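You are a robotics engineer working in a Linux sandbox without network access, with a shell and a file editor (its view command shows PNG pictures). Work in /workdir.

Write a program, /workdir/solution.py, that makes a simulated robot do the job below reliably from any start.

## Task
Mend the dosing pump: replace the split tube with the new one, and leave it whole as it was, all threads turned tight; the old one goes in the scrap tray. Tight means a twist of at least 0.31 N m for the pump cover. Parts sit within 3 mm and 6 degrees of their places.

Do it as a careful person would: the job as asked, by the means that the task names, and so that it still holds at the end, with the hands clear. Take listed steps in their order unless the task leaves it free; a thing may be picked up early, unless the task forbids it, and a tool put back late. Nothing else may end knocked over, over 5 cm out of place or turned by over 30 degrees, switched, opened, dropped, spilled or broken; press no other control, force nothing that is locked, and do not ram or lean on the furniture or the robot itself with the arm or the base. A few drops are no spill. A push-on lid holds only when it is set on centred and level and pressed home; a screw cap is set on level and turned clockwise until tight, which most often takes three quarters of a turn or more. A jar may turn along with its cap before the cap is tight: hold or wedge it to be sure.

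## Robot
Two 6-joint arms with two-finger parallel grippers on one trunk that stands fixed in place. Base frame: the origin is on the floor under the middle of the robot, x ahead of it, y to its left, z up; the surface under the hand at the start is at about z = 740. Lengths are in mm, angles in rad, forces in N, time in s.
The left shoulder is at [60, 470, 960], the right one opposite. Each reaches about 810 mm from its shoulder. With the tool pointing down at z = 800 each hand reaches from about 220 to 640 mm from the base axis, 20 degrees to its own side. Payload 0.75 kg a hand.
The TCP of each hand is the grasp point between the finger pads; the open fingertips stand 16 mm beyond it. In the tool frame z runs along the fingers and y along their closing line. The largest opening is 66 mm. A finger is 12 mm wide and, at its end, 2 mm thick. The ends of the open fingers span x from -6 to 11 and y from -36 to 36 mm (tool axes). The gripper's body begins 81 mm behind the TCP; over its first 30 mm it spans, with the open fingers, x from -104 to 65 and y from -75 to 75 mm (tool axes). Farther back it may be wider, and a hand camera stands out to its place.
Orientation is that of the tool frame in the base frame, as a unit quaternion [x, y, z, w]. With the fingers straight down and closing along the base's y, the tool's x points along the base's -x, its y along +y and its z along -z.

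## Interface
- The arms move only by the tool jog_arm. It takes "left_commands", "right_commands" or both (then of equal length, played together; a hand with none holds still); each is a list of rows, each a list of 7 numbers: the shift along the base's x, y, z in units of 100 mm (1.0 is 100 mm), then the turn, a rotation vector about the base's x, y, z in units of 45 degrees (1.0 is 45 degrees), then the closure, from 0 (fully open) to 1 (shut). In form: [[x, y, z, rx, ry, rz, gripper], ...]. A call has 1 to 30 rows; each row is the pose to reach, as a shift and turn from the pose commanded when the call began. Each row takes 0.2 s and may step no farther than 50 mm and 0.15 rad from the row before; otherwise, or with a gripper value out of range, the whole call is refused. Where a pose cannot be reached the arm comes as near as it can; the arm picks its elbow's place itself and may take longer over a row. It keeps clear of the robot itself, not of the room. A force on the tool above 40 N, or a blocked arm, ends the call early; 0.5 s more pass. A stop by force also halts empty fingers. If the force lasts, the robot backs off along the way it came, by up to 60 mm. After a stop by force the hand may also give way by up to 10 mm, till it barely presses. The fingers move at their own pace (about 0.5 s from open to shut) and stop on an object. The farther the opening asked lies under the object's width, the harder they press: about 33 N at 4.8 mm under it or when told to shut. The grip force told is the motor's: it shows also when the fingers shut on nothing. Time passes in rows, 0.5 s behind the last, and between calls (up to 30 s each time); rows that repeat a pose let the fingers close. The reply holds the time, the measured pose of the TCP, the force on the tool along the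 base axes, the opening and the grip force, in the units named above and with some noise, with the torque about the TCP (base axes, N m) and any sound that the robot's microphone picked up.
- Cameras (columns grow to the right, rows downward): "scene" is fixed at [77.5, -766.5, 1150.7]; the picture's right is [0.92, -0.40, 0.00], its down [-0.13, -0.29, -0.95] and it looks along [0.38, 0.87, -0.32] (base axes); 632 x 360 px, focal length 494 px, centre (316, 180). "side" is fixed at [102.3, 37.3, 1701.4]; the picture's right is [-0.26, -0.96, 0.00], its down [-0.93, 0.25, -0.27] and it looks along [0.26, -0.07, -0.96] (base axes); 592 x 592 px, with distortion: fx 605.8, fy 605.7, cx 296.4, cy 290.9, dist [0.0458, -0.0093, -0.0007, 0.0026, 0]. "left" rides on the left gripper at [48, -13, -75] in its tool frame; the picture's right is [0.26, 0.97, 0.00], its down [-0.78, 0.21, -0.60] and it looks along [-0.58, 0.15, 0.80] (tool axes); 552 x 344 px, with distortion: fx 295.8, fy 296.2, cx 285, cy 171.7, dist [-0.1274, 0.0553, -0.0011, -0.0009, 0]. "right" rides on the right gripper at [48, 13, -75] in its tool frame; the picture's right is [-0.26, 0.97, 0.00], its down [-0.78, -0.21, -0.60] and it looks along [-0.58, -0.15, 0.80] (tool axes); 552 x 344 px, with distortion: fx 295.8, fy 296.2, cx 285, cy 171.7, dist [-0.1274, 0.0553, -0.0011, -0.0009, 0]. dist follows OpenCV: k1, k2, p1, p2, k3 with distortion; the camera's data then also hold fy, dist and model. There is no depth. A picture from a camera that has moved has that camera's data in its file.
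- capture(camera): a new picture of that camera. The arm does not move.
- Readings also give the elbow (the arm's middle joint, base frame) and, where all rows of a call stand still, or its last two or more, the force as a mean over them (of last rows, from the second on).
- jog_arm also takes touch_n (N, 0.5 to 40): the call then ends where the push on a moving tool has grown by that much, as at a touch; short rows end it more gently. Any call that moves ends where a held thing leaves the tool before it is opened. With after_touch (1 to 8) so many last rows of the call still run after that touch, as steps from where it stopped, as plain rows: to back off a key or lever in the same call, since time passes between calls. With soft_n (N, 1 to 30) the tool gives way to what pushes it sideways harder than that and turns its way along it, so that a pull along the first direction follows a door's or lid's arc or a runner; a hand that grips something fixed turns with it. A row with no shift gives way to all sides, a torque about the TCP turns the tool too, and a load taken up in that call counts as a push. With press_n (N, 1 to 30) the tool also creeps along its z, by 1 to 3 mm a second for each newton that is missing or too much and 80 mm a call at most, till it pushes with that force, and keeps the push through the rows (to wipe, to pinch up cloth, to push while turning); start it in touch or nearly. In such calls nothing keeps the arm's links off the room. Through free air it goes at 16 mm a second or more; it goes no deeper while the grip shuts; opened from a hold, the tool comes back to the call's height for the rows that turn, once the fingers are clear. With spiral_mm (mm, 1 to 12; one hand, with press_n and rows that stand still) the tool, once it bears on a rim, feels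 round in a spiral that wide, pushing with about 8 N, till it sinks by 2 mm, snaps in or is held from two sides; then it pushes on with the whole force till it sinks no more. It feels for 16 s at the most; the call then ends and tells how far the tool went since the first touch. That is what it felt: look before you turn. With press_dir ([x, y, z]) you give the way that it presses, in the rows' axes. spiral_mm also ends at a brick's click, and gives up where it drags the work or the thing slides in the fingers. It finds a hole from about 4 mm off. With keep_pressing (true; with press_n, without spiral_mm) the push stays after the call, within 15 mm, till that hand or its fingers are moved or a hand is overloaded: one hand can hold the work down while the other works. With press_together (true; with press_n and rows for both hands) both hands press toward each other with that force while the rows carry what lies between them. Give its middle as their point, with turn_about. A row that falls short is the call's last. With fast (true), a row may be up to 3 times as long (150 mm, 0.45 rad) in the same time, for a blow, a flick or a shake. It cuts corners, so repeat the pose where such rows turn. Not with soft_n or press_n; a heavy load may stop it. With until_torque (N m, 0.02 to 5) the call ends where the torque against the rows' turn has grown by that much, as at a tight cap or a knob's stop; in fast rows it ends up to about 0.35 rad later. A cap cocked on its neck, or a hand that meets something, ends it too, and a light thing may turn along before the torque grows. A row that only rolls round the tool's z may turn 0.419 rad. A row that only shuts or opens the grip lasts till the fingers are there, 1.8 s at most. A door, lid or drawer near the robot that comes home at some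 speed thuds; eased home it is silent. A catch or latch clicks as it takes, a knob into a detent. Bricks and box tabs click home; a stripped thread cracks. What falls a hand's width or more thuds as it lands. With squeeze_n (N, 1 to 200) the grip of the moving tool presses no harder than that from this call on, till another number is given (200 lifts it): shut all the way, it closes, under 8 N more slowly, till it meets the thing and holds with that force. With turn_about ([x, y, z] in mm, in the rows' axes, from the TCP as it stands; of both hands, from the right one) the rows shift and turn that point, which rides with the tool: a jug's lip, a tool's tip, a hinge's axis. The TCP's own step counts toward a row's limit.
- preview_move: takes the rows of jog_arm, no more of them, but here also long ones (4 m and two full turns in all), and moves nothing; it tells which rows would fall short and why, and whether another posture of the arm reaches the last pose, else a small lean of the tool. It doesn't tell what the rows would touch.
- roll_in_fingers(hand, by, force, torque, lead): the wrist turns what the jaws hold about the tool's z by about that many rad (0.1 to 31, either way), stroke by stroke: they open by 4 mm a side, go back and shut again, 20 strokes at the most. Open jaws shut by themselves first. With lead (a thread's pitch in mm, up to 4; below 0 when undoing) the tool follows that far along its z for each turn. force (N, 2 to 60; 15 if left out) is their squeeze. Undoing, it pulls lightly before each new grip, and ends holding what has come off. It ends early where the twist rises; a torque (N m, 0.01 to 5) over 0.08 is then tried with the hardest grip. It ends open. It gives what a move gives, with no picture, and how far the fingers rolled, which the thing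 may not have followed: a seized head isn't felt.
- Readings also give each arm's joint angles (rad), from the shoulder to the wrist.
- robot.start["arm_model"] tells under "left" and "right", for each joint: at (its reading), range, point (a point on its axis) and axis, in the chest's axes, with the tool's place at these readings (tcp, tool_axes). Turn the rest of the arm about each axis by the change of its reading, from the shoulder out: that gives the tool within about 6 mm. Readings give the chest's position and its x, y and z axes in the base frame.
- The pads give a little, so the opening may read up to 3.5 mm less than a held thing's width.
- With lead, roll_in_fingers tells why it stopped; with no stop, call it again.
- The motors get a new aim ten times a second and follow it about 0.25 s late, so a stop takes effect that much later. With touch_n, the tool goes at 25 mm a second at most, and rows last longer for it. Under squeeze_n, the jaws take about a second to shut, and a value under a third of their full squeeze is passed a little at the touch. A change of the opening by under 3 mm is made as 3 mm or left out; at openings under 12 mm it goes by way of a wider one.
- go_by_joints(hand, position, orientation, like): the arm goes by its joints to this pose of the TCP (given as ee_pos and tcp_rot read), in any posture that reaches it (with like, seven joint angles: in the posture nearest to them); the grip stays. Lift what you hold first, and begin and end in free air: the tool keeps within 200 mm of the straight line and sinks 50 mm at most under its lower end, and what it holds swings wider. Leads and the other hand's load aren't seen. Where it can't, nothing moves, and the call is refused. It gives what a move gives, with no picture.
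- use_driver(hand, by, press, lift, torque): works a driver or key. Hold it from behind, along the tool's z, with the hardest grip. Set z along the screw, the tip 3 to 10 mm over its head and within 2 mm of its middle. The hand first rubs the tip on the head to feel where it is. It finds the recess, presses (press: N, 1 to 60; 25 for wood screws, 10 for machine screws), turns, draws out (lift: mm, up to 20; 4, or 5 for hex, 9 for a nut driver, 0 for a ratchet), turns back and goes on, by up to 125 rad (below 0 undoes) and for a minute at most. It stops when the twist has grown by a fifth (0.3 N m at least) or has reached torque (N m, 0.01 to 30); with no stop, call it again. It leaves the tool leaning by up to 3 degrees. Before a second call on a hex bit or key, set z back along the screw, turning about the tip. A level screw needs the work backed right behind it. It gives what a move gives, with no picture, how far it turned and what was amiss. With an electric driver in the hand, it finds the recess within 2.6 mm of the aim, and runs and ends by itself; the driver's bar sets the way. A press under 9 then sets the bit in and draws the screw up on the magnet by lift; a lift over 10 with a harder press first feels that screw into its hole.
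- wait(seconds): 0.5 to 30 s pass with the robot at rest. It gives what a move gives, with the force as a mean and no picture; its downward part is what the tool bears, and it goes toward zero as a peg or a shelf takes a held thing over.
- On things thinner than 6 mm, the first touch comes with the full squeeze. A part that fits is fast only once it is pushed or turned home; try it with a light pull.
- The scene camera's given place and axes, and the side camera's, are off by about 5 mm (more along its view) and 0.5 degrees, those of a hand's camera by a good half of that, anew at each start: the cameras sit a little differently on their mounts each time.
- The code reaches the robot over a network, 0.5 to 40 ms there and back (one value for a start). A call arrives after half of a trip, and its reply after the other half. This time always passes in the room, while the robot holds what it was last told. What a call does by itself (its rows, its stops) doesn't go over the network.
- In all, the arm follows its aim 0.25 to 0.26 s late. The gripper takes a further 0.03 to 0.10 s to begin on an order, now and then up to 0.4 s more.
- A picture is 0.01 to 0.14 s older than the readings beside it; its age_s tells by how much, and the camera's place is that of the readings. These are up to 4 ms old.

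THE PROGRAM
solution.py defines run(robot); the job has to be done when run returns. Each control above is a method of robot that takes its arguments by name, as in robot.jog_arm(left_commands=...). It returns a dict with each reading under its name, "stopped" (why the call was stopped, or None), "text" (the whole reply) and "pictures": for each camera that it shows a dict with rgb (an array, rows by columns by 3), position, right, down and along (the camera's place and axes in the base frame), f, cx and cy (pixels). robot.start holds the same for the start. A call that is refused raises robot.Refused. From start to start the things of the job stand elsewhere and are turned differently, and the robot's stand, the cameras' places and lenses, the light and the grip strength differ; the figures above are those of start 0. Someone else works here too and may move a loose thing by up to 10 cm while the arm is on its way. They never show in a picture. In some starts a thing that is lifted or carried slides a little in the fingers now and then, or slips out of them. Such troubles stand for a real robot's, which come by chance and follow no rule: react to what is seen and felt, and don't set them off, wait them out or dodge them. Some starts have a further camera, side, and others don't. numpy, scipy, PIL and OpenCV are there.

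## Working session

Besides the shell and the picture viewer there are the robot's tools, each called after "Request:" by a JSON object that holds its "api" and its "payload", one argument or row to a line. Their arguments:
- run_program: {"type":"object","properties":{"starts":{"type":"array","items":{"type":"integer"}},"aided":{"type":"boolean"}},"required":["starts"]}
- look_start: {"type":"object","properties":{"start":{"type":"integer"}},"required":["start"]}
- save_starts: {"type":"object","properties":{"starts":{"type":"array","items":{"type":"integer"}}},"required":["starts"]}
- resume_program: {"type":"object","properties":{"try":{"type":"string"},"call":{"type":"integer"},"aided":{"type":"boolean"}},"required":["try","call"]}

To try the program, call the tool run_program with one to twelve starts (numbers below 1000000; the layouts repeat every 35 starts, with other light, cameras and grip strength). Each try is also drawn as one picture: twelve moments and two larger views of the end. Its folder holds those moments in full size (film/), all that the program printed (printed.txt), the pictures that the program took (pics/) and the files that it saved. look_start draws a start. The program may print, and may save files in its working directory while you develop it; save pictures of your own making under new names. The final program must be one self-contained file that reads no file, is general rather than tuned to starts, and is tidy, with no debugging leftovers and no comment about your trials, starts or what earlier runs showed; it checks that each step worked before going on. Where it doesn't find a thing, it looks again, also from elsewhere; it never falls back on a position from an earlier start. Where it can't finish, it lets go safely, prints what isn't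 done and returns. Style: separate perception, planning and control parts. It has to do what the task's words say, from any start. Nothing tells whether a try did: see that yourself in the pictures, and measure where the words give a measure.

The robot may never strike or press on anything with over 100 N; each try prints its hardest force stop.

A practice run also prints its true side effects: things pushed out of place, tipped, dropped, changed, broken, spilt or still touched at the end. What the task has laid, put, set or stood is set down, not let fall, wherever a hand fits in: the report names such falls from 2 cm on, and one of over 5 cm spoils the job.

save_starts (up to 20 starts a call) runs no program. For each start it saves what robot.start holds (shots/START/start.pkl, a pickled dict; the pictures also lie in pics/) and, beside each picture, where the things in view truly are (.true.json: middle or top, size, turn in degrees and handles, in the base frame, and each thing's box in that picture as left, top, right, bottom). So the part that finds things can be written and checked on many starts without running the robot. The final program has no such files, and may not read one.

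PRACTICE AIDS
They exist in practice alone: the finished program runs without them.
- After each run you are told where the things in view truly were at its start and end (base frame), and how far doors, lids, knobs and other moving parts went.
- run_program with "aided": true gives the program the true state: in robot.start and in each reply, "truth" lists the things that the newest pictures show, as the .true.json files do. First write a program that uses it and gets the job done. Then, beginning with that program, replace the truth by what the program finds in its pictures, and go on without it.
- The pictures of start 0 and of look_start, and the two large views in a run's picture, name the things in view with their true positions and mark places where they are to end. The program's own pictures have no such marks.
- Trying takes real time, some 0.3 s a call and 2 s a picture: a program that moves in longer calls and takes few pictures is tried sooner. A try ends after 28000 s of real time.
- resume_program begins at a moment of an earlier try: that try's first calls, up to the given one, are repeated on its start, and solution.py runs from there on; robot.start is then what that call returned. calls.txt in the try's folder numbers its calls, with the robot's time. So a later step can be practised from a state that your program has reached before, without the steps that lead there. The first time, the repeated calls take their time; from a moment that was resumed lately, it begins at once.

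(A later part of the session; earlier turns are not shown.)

```bash
cd /workdir && wc -l src/*.py && cat src/5_job.py
```

```text
  200 src/0_geometry.py
  109 src/1_models.py
  411 src/2_perception.py
  257 src/3_planning.py
  228 src/4_control.py
  507 src/5_job.py
 1712 total


# =============================================================================
# The job
# =============================================================================

LOOKOUT = pose((25, 0, -65))    # from a grip back to where the camera sees the whole part
HOVER = pose((0, 0, -24))       # from a grip back to where the fingers are just clear
FARTHER = pose((40, 0, -90))    # from a view back to a wider one
SEATING_FORCE = {NEW_TUBE: 12, ROTOR: 10, COVER: 6}
CATCHING_FORCE = 11             # N under which the loose cover catches its thread
PINCH_FORCE = 25                # N to push the rotor's rollers past the tube
TWIST = 0.45                    # N m beyond the wrist's friction; tight is 0.31


class Job:
    def __init__(self, robot):
        link = Link(robot)
        self.arms = [Arm(link, side) for side in ("left", "right")]
        self.scene = Scene()
        self.arm = None
        self.choices = {}
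        self.wound = THREAD_TURN    # how far the cover is screwed on

    # ---- getting about

    def rest(self, arm):
        if arm.pose[2, 3] < 930:
            arm.rise(950 - arm.pose[2, 3])
        arm.travel(aim((300, arm.kinematics.outward * 350, 1030)))

    def use(self, arm):
        """Makes an arm the working one; the other keeps out of its way."""
        if arm is not self.arm:
            self.rest(next(other for other in self.arms if other is not arm))
            self.arm = arm
        if not arm.load:
            arm.open()

    def arms_by_reach(self, part):
        """Both arms, first the one that is nearer to a part."""
        above = aim(self.scene.poses[part][:3, 3])
        return sorted(self.arms, key=lambda arm: arm.kinematics.span(above) - 12 * (arm is self.arm))

    def move(self, goal):
        for corner in (plan_carry if self.arm.load else plan_transit)(self.arm, self.scene, goal):
            self.arm.travel(corner)

    # ---- looking

    def look(self):
        """A picture from the working hand; what it holds is measured anew in it."""
        arm, picture = self.arm, self.arm.look()
        if arm.load:
            self.scene.put(arm.load, arm.pose @ arm.load_pose)
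            self.scene.refine_held(picture, arm.load, arm.pose)
            arm.load_pose = inverse(arm.pose) @ self.scene.poses[arm.load]
        return picture

    def locate(self, part, near=None):
        """Looks over the table from one place after another till a part is found."""
        near = self.scene.poses[part][:3, 3] if near is None else near
        for arm, view in plan_views([self.arm] if self.arm and self.arm.load else self.arms, near)[:12]:
            self.use(arm)
            self.move(view)
            if self.scene.find(self.look(), part):
                return
        raise Setback(f"the {part.name} is not to be seen")

    def glance(self, view, part):
        """Seeks a part from a pose in its frame, then from elsewhere; returns the picture if it lay as expected."""
        scene, before = self.scene, self.scene.poses[part]
        self.move(before @ view)
        picture = self.look()
        if scene.find(picture, part):
            return picture if scene.has_stayed(part, before) else None
        self.move(before @ view @ FARTHER)
        if not scene.find(self.look(), part):
            self.locate(part)
        return None

    def look_from(self, view, part):
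        """Brings the working hand to a pose in a part's frame and measures the part from there."""
        arm = self.arm
        for _ in range(4):
            self.use(arm)
            picture = self.glance(view, part)
            if picture:
                return picture
        raise Setback(f"the {part.name} does not stay in view")

    def view_pump(self, view):
        """Measures the pump from a pose in its frame, and levels the working arm by it."""
        picture = self.look_from(view, PUMP)
        correction = self.arm.level(self.scene.poses[PUMP], PUMP_Z)
        self.scene.put(PUMP, correction @ self.scene.poses[PUMP])
        picture.camera = correction @ picture.camera
        return picture

    def view_scrap_tray(self):
        """Measures the scrap tray from where all of it is in view; a part of it would fit in several ways."""
        scene = self.scene
        for _ in range(4):
            before = scene.poses[SCRAP_TRAY]
            self.use(self.arm)
            self.move(aim((before[0, 3] - 120, before[1, 3] - 30 * self.arm.kinematics.outward, 1000)))
            if not scene.accept(SCRAP_TRAY, scene.fits_anywhere(self.look(), SCRAP_TRAY)):
                self.locate(SCRAP_TRAY)
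            elif scene.has_stayed(SCRAP_TRAY, before):
                return
        raise Setback("the scrap tray does not stay in view")

    def view_room(self, arm):
        """Maps the free table on an arm's side, and looks out for the tall pack there."""
        scene, outward = self.scene, arm.kinematics.outward
        self.use(arm)
        for ahead, aside in ((-125, 360), (-165, 280)):
            self.move(aim((scene.poses[SCRAP_TRAY][0, 3] + ahead, scene.poses[PUMP][1, 3] + aside * outward, 1040)))
            picture = self.look()
            scene.accept(PACK, scene.fits_anywhere(picture, PACK))
        return scene.room(picture)

    def offset_in_pump(self, part):
        """Looks at a part and at the pump below it; returns the part's pose in the pump's frame."""
        picture = self.look()
        if not (self.scene.refine_pump(picture) if self.arm.load else self.scene.find(picture, PUMP)):
            raise Setback("the pump is not where it was")
        if not (part is self.arm.load or self.scene.find(picture, part)):
            raise Setback(f"the {part.name} is not where it was")
        return self.scene.in_pump(part)

    def view_cover(self, direction):
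        """Measures the cover on the pump from above the grip for a turn, and how far it has truly turned."""
        scene, expected = self.scene, self.scene.in_pump(COVER)
        self.use(self.arms_by_reach(PUMP)[0])
        grip = plan_wing_grip(self.arm, scene.poses[COVER], direction)
        picture = self.view_pump(inverse(scene.poses[PUMP]) @ grip @ LOOKOUT)
        if not scene.find_cover_on_pump(picture, self.wound):
            raise Setback("the cover is not on the pump")
        self.wound -= wrap(yaw_of(scene.in_pump(COVER)) - yaw_of(expected))

    # ---- handling

    def grasp(self, part, hold):
        """Closes the last few centimetres on a part and grips it."""
        arm, poses = self.arm, self.scene.poses
        arm.open(part.opening)
        hover = poses[part] @ hold @ HOVER
        arm.settle(hover, 2.0, tries=3)
        if length(arm.pose[:3, 3] - hover[:3, 3]) > 15:
            raise Setback(f"the hand is held off the {part.name}")
        if not self.scene.refine(self.look(), part):
            raise Setback(f"the {part.name} is not where it was")
        arm.settle(poses[part] @ hold, 1.0, tries=4)
        if not arm.close_on(part, poses[part]):
            raise Setback(f"the fingers missed the {part.name}")

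    def choose_hold(self, part, target, arms):
        """Picks the hold for a part, and one of the arms to work."""
        choice = self.choices[part] = plan_hold(arms, self.scene, part, target, self.choices.get(part))
        self.scene.put(part, self.scene.poses[part] @ lifted(0, choice.half_turn))
        self.use(choice.arm)
        return choice.hold

    def take(self, part, target=None):
        """Grips a part in a way that suits its target; with no target the working arm does it."""
        scene, arms = self.scene, [self.arm] if target is None else self.arms
        for attempt in range(6):
            hold = self.choose_hold(part, target, arms)
            before = scene.poses[part]
            if part in scene.mounted:
                picture = self.view_pump(scene.in_pump(part) @ hold @ LOOKOUT)
                scene.unmount(part)
                seen = scene.find(picture, part)
            else:
                seen = self.glance(hold @ LOOKOUT, part)
            turned = length(rotvec(inverse(before) @ scene.poses[part]))
            if seen and scene.has_stayed(part, before) and turned < 0.2 + 0.07 * attempt:
                return self.grasp(part, hold)
        raise Setback(f"the {part.name} keeps moving")

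    def release(self):
        arm = self.arm
        self.scene.put(arm.load, arm.pose @ arm.load_pose)
        arm.open(arm.load.opening)
        arm.rise(30)

    def set_down(self, target):
        """Sets the held part down by touch; tells whether its place was free."""
        arm = self.arm
        height = arm.tool_for(target)[2, 3]
        arm.go(arm.tool_for(moved(target, (0, 0, 27))))
        arm.lower(height)
        if arm.pose[2, 3] > height + 14:
            return False
        self.release()
        return True

    def put_aside(self, part, room, spare=0.0):
        for _ in range(3):
            place = plan_spot(self.arm, self.scene, room, part.radius, spare)
            if place is None:
                break
            room = np.minimum(room, length(TABLE_GRID - place) - part.radius)
            target = plan_parking(self.arm, self.scene, part, place)
            self.move(self.arm.tool_for(moved(target, (0, 0, 50))))
            self.look()
            if self.set_down(target):
                return
        raise Setback(f"there is no place for the {part.name}")

    def shed(self, tube):
        """The rollers pinch the tube, so it rises with the rotor.

        Just clear of the shaft the rotor is tipped and twisted; the ring then holds the tube back, and it drops.
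        """
        arm, scene = self.arm, self.scene
        scene.unmount(tube)
        arm.settle(self.tool_at(lifted(23)), 1.2, tries=3)
        for attempt in range(4):
            tipped = pose((0, 0, 23), turn((0.13 + 0.03 * attempt, 0, 0)))
            arm.settle(self.tool_at(tipped), 1.5, tries=2)
            for angle in plan_twists(arm.rolled):
                arm.go(arm.kinematics.within_reach(self.tool_at(tipped @ lifted(0, angle))))
            if not scene.hangs_on_rotor(self.look(), tube):
                return arm.go(moved(arm.pose, (0, 0, 20)))
        raise Setback(f"the {tube.name} sticks to the rotor")

    def tool_at(self, offset):
        """The tool's pose that brings the held part to a pose in the pump's frame."""
        return self.arm.tool_for(self.scene.poses[PUMP] @ offset)

    def lower_into_pump(self, part):
        """Lines the held part up over its place and lowers it; starts again where it catches.

        The held cover's height shows only roughly, so with each try more is left to the look after letting go.
        """
        arm = self.arm
        self.move(self.tool_at(lifted(48)))
        self.offset_in_pump(part)
        arm.settle(self.tool_at(lifted(35)), 1.5, tries=2)
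        self.offset_in_pump(part)
        for attempt in range(5):
            gate, *way = plan_way_in(part, inverse(arm.load_pose))
            for _ in range(3):
                arm.settle(self.tool_at(gate), 0.7, tries=4)
                if fits(part, inverse(gate) @ self.offset_in_pump(part), 3, slack=1):
                    break
            for offset in way:
                arm.go(self.tool_at(offset))
                if arm.push > FRICTION and arm.pose[2, 3] > self.tool_at(offset)[2, 3] + 9:
                    break
            else:
                arm.press(SEATING_FORCE[part])
            if part is COVER:
                arm.assume_load_level()
            if sits(part, self.offset_in_pump(part), doubt=attempt if part is COVER else 0):
                return
        raise Setback(f"the {part.name} does not go into its place")

    def work_rotor_home(self):
        """The rollers bind on the tube in the last millimetres, so the rotor is rocked under a growing push."""
        for force in (SEATING_FORCE[ROTOR], PINCH_FORCE):
            self.arm.press(force)
            self.arm.wiggle(self.scene.poses[PUMP][:3, 3])

    def centre_in_place(self, part):
        """Shifts and turns the held part within the play that it has in its place."""
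        for _ in range(2):
            offset, pump = self.offset_in_pump(part), self.scene.poses[PUMP]
            if is_centred(offset, 1.3, 2.0):
                return
            error = upright(offset[:3, 3] * (1, 1, 0), yaw_of(offset))
            self.arm.go(pump @ inverse(pump @ error) @ self.arm.pose)

    def install(self, part):
        """Puts a part in its place, and takes it again if letting go has shifted it."""
        scene = self.scene
        scene.unmount(part)
        for _ in range(3):
            if self.arm.load is not part:
                self.view_pump(self.choose_hold(part, scene.poses[PUMP], self.arms) @ LOOKOUT)
                self.take(part, scene.poses[PUMP])
            if not (scene.is_on_pump(part) and sits(part, self.offset_in_pump(part))):
                self.lower_into_pump(part)
            if part is ROTOR:
                self.work_rotor_home()
            self.arm.relax()
            if part is not COVER:
                self.centre_in_place(part)
            hold = inverse(self.arm.load_pose)
            self.release()
            self.arm.open()
            self.arm.travel(scene.poses[part] @ hold @ LOOKOUT)
            offset = self.offset_in_pump(part)
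            if not sits(part, offset, doubt=1.2):
                raise Setback(f"the {part.name} does not sit in its place")
            if part is COVER or is_centred(offset, 2.0, 3.5) and offset[2, 3] < 3.5:
                break
        scene.mounted.append(part)

    def grip_wing(self, direction):
        """Grips the cover for a turn (1: to undo); returns how far the wrist can then go."""
        arm, cover = self.arm, self.scene.poses[COVER]
        self.grasp(COVER, inverse(cover) @ plan_wing_grip(arm, cover, direction))
        return ROLL_LIMIT + direction * arm.rolled

    def turn_cover(self, angle, **options):
        """Turns the gripped cover under a light push; tells whether the turn was stopped."""
        arm, start = self.arm, self.arm.rolled
        arm.send([moved(arm.command, (0, 0, -4))])
        if angle < 0 and self.wound < 0.5:
            arm.press(CATCHING_FORCE)
        stopped = arm.roll(angle, PITCH, **options)
        self.wound += arm.rolled - start
        arm.assume_load_level()
        return bool(stopped)

    def lift_cover(self):
        """Tries the gripped cover with a light pull; tells whether it came off."""
        arm, low = self.arm, self.arm.pose
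        self.scene.unmount(COVER)
        for _ in range(3):
            if arm.pose[2, 3] < low[2, 3] + 14 and arm.push > -1.5 * FRICTION:
                arm.go(arm.kinematics.within_reach(moved(low, (0, 0, 20))))
        self.wound = max(self.wound, 1.0)
        if self.offset_in_pump(COVER)[2, 3] > THREAD_START + 6:
            self.wound = 0.0
            return True
        arm.settle(low, 2.0, tries=3)
        return False

    def unscrew_cover(self):
        """Undoes the cover, and ends with it in the fingers."""
        for _ in range(7):
            self.view_cover(1)
            angle = plan_undo_stroke(self.wound, self.grip_wing(1))
            limit = 1.2 if self.wound > 0.9 * THREAD_TURN else 0.4
            jammed = angle > 0 and self.turn_cover(angle, until_torque=limit)
            self.arm.relax()
            if (jammed or self.wound < 0.2) and self.lift_cover():
                return
            self.release()
        raise Setback("the cover does not come off")

    def pick_loose_cover(self):
        """Takes a cover that seems to lie loose; tells whether it did. On the pump it is first tried with a pull."""
        self.take(COVER)
        if not self.scene.is_on_pump(COVER, within=30) or self.lift_cover():
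            return True
        self.release()
        return False

    def pull_tight(self, friction):
        """Builds up the twist in small steps; tells whether the cover stands it without turning on."""
        firm = 0
        for _ in range(14):
            self.arm.roll(-0.018, rest=2)
            twist = self.arm.twist - friction
            firm += twist > 0.8 * TWIST
            if twist > TWIST or firm == 4:
                return True
        return False

    # ---- the steps

    def survey(self):
        poses = self.scene.poses
        self.locate(PUMP, near=np.array([430, 0]))
        for arm in sorted(self.arms, key=lambda arm: arm is not self.arm):
            self.use(arm)
            x, y, _ = poses[PUMP][:3, 3]
            self.view_pump(inverse(poses[PUMP]) @ aim((x - 70, y + 95 * arm.kinematics.outward, 980)))
        self.locate(SCRAP_TRAY, near=apply(poses[PUMP], (150, -30, 0)))
        self.view_scrap_tray()
        self.locate(NEW_TUBE, near=apply(poses[PUMP], (-150, -30, 0)))

    def remove_cover(self):
        rooms = {arm: self.view_room(arm) for arm in reversed(self.arms_by_reach(COVER))}
        if self.scene.is_on_pump(COVER) or not self.pick_loose_cover():
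            self.unscrew_cover()
        self.put_aside(COVER, rooms[self.arm], spare=ROTOR.radius)

    def remove_rotor(self, tube=OLD_TUBE):
        for arm in self.arms_by_reach(ROTOR):
            room = self.view_room(arm)
            if plan_spot(arm, self.scene, room, ROTOR.radius + 4) is not None:
                break
        self.take(ROTOR)
        if self.scene.is_on_pump(ROTOR):
            self.shed(tube)
        self.put_aside(ROTOR, room)

    def scrap_old_tube(self):
        poses = self.scene.poses

        def target():
            return facing(poses[SCRAP_TRAY], poses[OLD_TUBE]) @ pose((0, 29, 4))

        self.choose_hold(OLD_TUBE, target(), self.arms)
        self.view_scrap_tray()
        self.take(OLD_TUBE, target())
        self.arm.go(moved(self.arm.pose, (0, 0, 30)))
        self.look_from(inverse(poses[SCRAP_TRAY]) @ self.arm.tool_for(moved(target(), (0, 0, 110))), SCRAP_TRAY)
        self.arm.travel(self.arm.tool_for(moved(target(), (0, 0, 45))))
        if not self.set_down(target()):
            raise Setback("the split tube does not go into the scrap tray")
        picture = self.look_from(inverse(poses[SCRAP_TRAY]) @ moved(self.arm.pose, (0, 0, 80)), SCRAP_TRAY)
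        if not (self.scene.find(picture, OLD_TUBE) and self.scene.is_scrapped(OLD_TUBE)):
            raise Setback("the split tube does not lie in the scrap tray")

    def fit_rotor(self):
        """Fits the rotor; where that has dislodged the tube, both are done again."""
        if NEW_TUBE not in self.scene.mounted:
            if self.scene.is_on_pump(ROTOR):
                self.remove_rotor(NEW_TUBE)
            self.install(NEW_TUBE)
        self.install(ROTOR)
        self.scene.unmount(NEW_TUBE)
        if not (self.scene.refine(self.look(), NEW_TUBE) and sits(NEW_TUBE, self.scene.in_pump(NEW_TUBE), doubt=4)):
            raise Setback("the new tube has left its place")
        self.scene.mounted.append(NEW_TUBE)

    def close_cover(self):
        if COVER not in self.scene.mounted:
            if self.scene.is_on_pump(COVER):
                self.unscrew_cover()
            self.wound = 0.0
            self.install(COVER)
        tight = False
        for _ in range(6):
            self.view_cover(-1)
            self.arm.roll(-0.1, rest=2)
            friction = np.clip(self.arm.twist, 0.05, 0.3)
            tight = self.turn_cover(-self.grip_wing(-1), step=0.08, until_torque=0.3) and self.pull_tight(friction)
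            self.arm.relax()
            self.release()
            if tight or self.wound > 2.1 * THREAD_TURN:
                break
        if not (tight and self.wound > 0.6 * THREAD_TURN):
            self.scene.unmount(COVER)
            self.wound = min(self.wound, THREAD_TURN)
            raise Setback("the cover does not run on its thread")

    # ---- running

    def let_go(self):
        """Frees the working hand without letting anything fall."""
        arm = self.arm
        if arm and arm.load:
            arm.relax()
            arm.lower(TABLE_Z + arm.load.handle[2] - arm.load.foot)
            self.release()
        elif arm:
            arm.open(min(max(arm.opening, 34), FULL_OPENING))
            arm.rise(30)

    def attempt(self, step):
        for _ in range(4):
            try:
                step()
                return True
            except Setback as setback:
                print(f"Setback: {setback}.")
                if isinstance(setback, Slip):
                    self.scene.put(setback.part, setback.last_pose)
                try:
                    self.let_go()
                except Setback as further:
                    print(f"Setback: {further}.")
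        return False

    def run(self):
        steps = [("find the parts", self.survey),
                 ("take the cover off", self.remove_cover),
                 ("take the rotor out", self.remove_rotor),
                 ("put the split tube in the scrap tray", self.scrap_old_tube),
                 ("fit the new tube", lambda: self.install(NEW_TUBE)),
                 ("fit the rotor", self.fit_rotor),
                 ("screw the cover on tight", self.close_cover)]
        while steps and self.attempt(steps[0][1]):
            print(f"Done: {steps.pop(0)[0]}.")
        for name, _ in steps:
            print(f"Not done: {name}.")
        if self.arm:
            self.attempt(lambda: self.rest(self.arm))


def fits(part, offset, height, slack):
    """Whether a part's pose in the pump's frame is centred, level and no higher than given."""
    aside = max(length(offset[:2, 3]), abs(apply(offset, part.handle * (1, 1, 0))[0]))
    return aside < slack and offset[2, 3] < height and tilt_of(offset) < np.radians(1.5 * slack)


def sits(part, offset, doubt=0.0):
    """Whether a part is seen down in its place; the cover lies loose on its thread, the rotor on its shaft."""
    height, slack = {NEW_TUBE: (3.2, 2.4), ROTOR: (7.0, 4.0), COVER: (THREAD_START + 2.4, 2.4)}[part]
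    return fits(part, offset, height + doubt, slack + doubt / 2)


def is_centred(offset, aside, degrees):
    """Whether a part that sits in its place is near the middle of its play."""
    return length(offset[:2, 3]) < aside and abs(yaw_of(offset)) < np.radians(degrees)


def run(robot):
    Job(robot).run()
```

```bash
cd /workdir && cat lg.sh && ./lg.sh 060_start179 | tail -80
```

```text
#!/bin/bash
# lg.sh run [grep -v pattern]
grep -v "${2:-settle\|level\|   fit}" /workdir/runs/$1/dev.txt | sed 's/STOP stopped in row \([0-9]*\).*as much as was asked.*/STOP row \1/; s/-0\.0/0.0/g' | cut -c1-165
Done: put the split tube in the scrap tray.
   plan new tube left (0.0 -71.8 26.0|0.0 0.0 0.0)  [391, 523]
   plan new tube left (0.0 -71.8 26.0|0.0 0.0 0.0)  [391, 523]
[162] close_on l (356.9 215.7 771.8|-0.1 0.1 -94.6) s391 F 5 -4 0 M 0.05 0.14 0.05 tw0.05 w 13.8
   carry [357 216 772] [357 216 877] [390  71 877] [390  71 881]
[166] rel new tube (-0.1 0.9 49.1|0.0 -0.1 0.2) T(0 1 48|t0 y0) 0.88 0.82 F -1 2 -5
[169] rel new tube (-0.9 -0.6 33.4|-0.2 0.0 -0.1) T(-1 -1 32|t0 y0) 0.87 0.82 F 2 -3 2
[174] rel new tube (0.5 0.6 12.9|0.3 7.3 -1.8) T(2 0 12|t7 y-2) 0.89 0.72 F 11 -12 -3
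[179] press l (390.3 69.2 833.7|-0.8 -0.5 -92.2) s521 F 3 -2 10 M 0.63 0.39 -0.19 tw-0.19 w 13.8
[180] rel new tube (1.2 -0.2 0.7|0.0 -0.3 -0.7) T(1 -1 0|t0 y0) 0.93 0.75 F 3 -2 10
[182] rel new tube (1.2 -0.3 0.9|-0.2 -0.1 -0.7) T(1 0 0|t0 y0) 0.92 0.77 F 0 0 4
[187] rel new tube (0.9 -0.1 1.1|-0.3 0.1 -0.2) T(1 0 0|t0 y0) 0.88 0.98 0.99 F 10 -10 -1
Done: fit the new tube.
   plan rotor left (0.0 0.0 37.0|3.1 -9.5 -162.0)  [286, 544]
   plan rotor left (0.0 0.0 37.0|3.1 -9.5 -162.0)  [286, 545]
[204] close_on l (337.0 478.2 777.7|10.0 0.9 -84.6) s281 F -1 0 0 M 0.03 0.08 0.06 tw0.05 w 20.1
   carry [337 478 778] [337 478 818] [341 465 818] [341 465 848] [422 198 848] [422 198 899] [462  65 899] [462  65 892]
[212] rel rotor (4.7 1.7 52.5|0.6 -1.1 0.1) T(5 1 52|t1 y0) 0.86 0.93 F 9 -10 0
[215] rel rotor (0.2 -1.1 30.6|-0.1 0.0 0.0) T(-0 -1 30|t1 y0) 0.87 0.86 F 0 -1 -4
[218] rel rotor (-0.1 0.0 22.5|0.2 0.1 -0.2) T(-0 -0 22|t1 y0) 0.85 0.86 F 3 -3 4
[220] press l (462.4 64.2 844.9|-9.2 -2.6 105.9) s549 F 3 -2 9 M 0.05 0.13 0.07 tw0.05 w 20.1
[221] rel rotor (0.4 0.3 0.3|0.0 0.5 0.2) T(1 0 0|t1 y0) 0.86 0.82 F 3 -2 9
[221] press l (462.4 64.2 844.9|-9.2 -2.6 105.9) s549 F 3 -2 9 M 0.05 0.13 0.07 tw0.05 w 20.1
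[225] press l (462.9 64.0 844.3|-9.2 -2.9 106.5) s548 F -3 3 22 M 0.28 0.28 0.05 tw0.08 w 20.1
[229] rel rotor (0.0 -0.1 0.5|0.5 -0.1 3.3) T(-0 -0 0|t1 y2) 0.87 0.78 F -4 4 1
[231] rel rotor (0.0 0.1 0.5|0.2 -0.4 -0.1) T(-0 -0 0|t1 y-2) 0.85 0.77 F -7 5 11
[236] rel rotor (-0.1 -0.2 0.2|0.0 0.1 4.1) T(-0 -0 0|t0 y6) 0.81 0.87 0.89 F -4 4 -4
   plan rotor left (0.0 0.0 37.0|3.1 -9.5 -162.0)  [545, 546]
   plan rotor left (0.0 0.0 37.0|3.1 -9.5 -162.0)  [545, 546]
[251] close_on l (462.4 66.1 844.4|-9.1 -3.4 110.6) s545 F -11 12 0 M -0.1 0.01 0.11 tw0.11 w 20.2
[252] rel rotor (0.2 0.0 0.1|0.1 -0.3 4.9) T(1 0 0|t0 y6) 0.85 0.74 F -11 12 0
[253] press l (462.5 66.0 844.3|-9.2 -3.5 110.6) s545 F -2 2 7 M 0.17 0.25 0.1 tw0.13 w 20.2
[258] press l (464.2 62.1 841.2|-9.9 -4.5 110.4) s544 F -4 5 23 M 0.34 0.53 0.06 tw0.12 w 20.0
[262] rel rotor (-0.1 0.1 0.7|0.7 0.5 4.5) T(-0 -0 0|t1 y2) 0.86 0.80 F -6 4 2
[264] rel rotor (0.0 0.4 0.7|0.5 0.1 0.3) T(-0 -0 0|t1 y-2) 0.88 0.76 F -8 8 14
[269] rel rotor (-0.2 -0.6 -0.1|-0.1 0.1 0.1) T(-0 -0 0|t0 y0) 0.76 0.93 0.93 F 0 2 -5
Done: fit the rotor.
   plan cover left (0.0 0.0 63.0|0.0 -10.0 180.0)  [325, 558]
   plan cover left (0.0 0.0 63.0|0.0 -10.0 180.0)  [325, 558]
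[285] close_on l (350.8 364.5 785.5|10.2 0.2 -90.5) s324 F 1 -1 0 M 0.06 -0.18 0.0 tw0.03 w 10.9
   carry [351 365 785] [351 365 834] [408 211 834] [408 211 913] [463  64 913] [463  64 917]
[291] rel cover (0.2 0.7 43.2|-0.6 -0.2 -0.3) T(1 1 42|t1 y0) 1.00 1.00 0.76 F -13 12 -2
[294] rel cover (0.0 0.1 32.9|-0.1 0.2 0.1) T(-0 -0 32|t1 y0) 0.99 1.00 0.66 F 12 -10 0
[299] rel cover (0.4 -0.2 8.9|-0.1 0.0 -7.1) T(-0 -0 8|t1 y-7) 0.97 1.00 0.77 F 2 -3 -5
[300] press l (463.0 64.6 875.7|-9.8 1.3 80.7) s562 F 8 -8 9 M 0.21 0.32 0.09 tw0.03 w 10.9
[301] rel cover (1.1 0.0 4.9|0.1 -0.2 -7.0) T(-0 -0 4|t0 y-7) 0.98 0.97 0.75 F 8 -8 9
[308] rel cover (1.8 -0.3 7.9|-0.1 0.0 -6.7) T(-0 -0 4|t0 y-7) 0.80 0.99 0.99 F -9 9 -3
Setback: the cover does not sit in its place.
   anywhere312 pump 0.64/539 c0.28 (463.8 66.6 806.4|-0.3 -0.3 -92.4) T(473 79.7 807|t0 y-91)
[317] close_on l (462.5 68.7 873.2|-0.1 -0.3 -99.3) s578 F 1 0 3 M 0.01 0.03 0.07 tw0.07 w 10.9
[320] rel cover (9.1 6.6 24.5|0.1 0.0 -6.6) T(9 7 24|t1 y-7) 0.91 0.92 0.11 0.54 F 0 1 -5
   carry [462  68 893] [462  68 903] [456  78 903] [456  78 916]
[324] rel cover (-0.4 0.7 48.2|0.1 -0.1 0.5) T(-0 1 48|t1 y0) 0.96 0.92 0.58 F -4 1 -6
[327] rel cover (-1.8 1.1 38.2|0.3 -0.1 -0.3) T(-1 1 34|t1 y-1) 0.92 0.84 0.54 F 5 -3 3
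[332] rel cover (-3.6 0.1 7.0|0.5 4.3 -6.8) T(1 1 4|t0 y-7) 0.83 0.90 0.48 F 13 -11 1
[337] rel cover (-1.6 0.6 9.6|0.0 0.1 -6.9) T(-0 -0 6|t4 y-8) 0.92 0.89 0.47 F 2 0 -4
[342] rel cover (-1.1 1.0 8.8|-0.2 0.2 -6.8) T(-0 1 6|t4 y-7) 0.92 0.92 0.53 F -14 17 -1
[343] press l (456.2 76.4 873.1|-4.6 0.8 -99.7) s560 F 6 -2 11 M 0.45 0.18 0.04 tw0.02 w 11.0
[344] rel cover (0.6 0.2 7.4|0.1 0.0 -8.0) T(1 0 4|t0 y-8) 0.86 0.91 0.44 0.44 F 6 -2 11
[348] rel cover (0.9 -0.1 7.4|-0.1 -0.1 -6.4) T(-0 -0 6|t0 y-6) 0.95 0.94 0.46 F -1 2 -5
[349] press l (455.5 73.5 874.6|-5.4 0.7 -98.8) s560 F 9 -7 9 M 0.25 0.26 0.17 tw0.20 w 10.9
[350] rel cover (4.1 0.0 6.4|0.3 0.1 -6.4) T(3 0 6|t2 y-6) 0.91 0.94 0.48 F 9 -7 9
[355] rel cover (-0.4 -1.1 10.9|-0.1 0.1 -7.1) T(-0 -1 10|t0 y-7) 0.95 0.95 0.52 F -3 1 -5
[360] rel cover (0.6 0.5 9.7|0.2 0.1 -7.0) T(1 0 8|t0 y-7) 0.94 0.94 0.54 F 13 -14 -2
[361] press l (455.8 76.2 873.2|-5.9 0.9 -99.3) s557 F 4 -4 8 M 0.44 0.03 0.14 tw0.15 w 10.9
[362] rel cover (-0.5 0.0 6.2|0.2 0.1 -6.9) T(-0 -0 4|t0 y-7) 0.95 0.93 0.49 F 4 -4 8
   anywhere369 pump T(466 86.7 807|t0 y-91)
[369] rel cover (0.1 -0.4 5.5|0.0 -0.1 -7.3) T(-0 -0 4|t0 y-7) 0.69 1.00 1.00 F 13 -13 1
[373] roll l (452.6 52.4 941.4|-0.1 -0.4 75.8) s599 F -2 2 1 M 0.11 0.01 0.11 tw0.11 w 65.9
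[379] close_on l (455.3 74.7 873.1|0.5 0.3 80.6) s572 F -13 12 0 M 0.08 -0.21 0.05 tw0.05 w 10.9
[382] press l (455.5 74.5 873.0|0.4 0.2 80.7) s571 F -2 1 10 M 0.37 0.26 0.01 tw0.01 w 10.9
[385] roll l (456.3 74.3 869.5|0.0 -0.1 147.0) s570 F 4 -5 13 M 0.3 0.46 0.21 tw0.21 w 10.9
[394] roll l (437.5 87.2 938.4|0.4 0.4 -38.3) s567 F 11 -10 1 M 0.01 0.01 0.1 tw0.10 w 65.9
[400] close_on l (455.3 74.5 870.4|-0.2 0.0 -32.8) s569 F -1 -2 4 M 0.02 0.04 0.13 tw0.13 w 10.9
[402] STOP stopped in row 14 (left hand): the torque grew by the amount asked; the commanded pose is now the measured one
[402] roll l (456.1 75.2 869.9|-0.3 -0.1 -90.9) s568 F -8 10 -3 M -0.18 -0.1 -0.21 tw-0.21 w 11.0
[403] roll l (456.2 75.2 869.7|-0.4 -0.2 -90.8) s568 F 6 -7 1 M 0.08 0.21 0.17 tw0.17 w 11.0
[404] roll l (456.1 75.3 869.7|-0.4 -0.2 -91.3) s568 F -7 6 -1 M 0.05 -0.15 0.56 tw0.56 w 11.0
Done: screw the cover on tight.
END 408 calls 579.0 s; cpu 29 new tubeT(0 2 0|t0 y0) rotorT(1 0 0|t0 y0)
```

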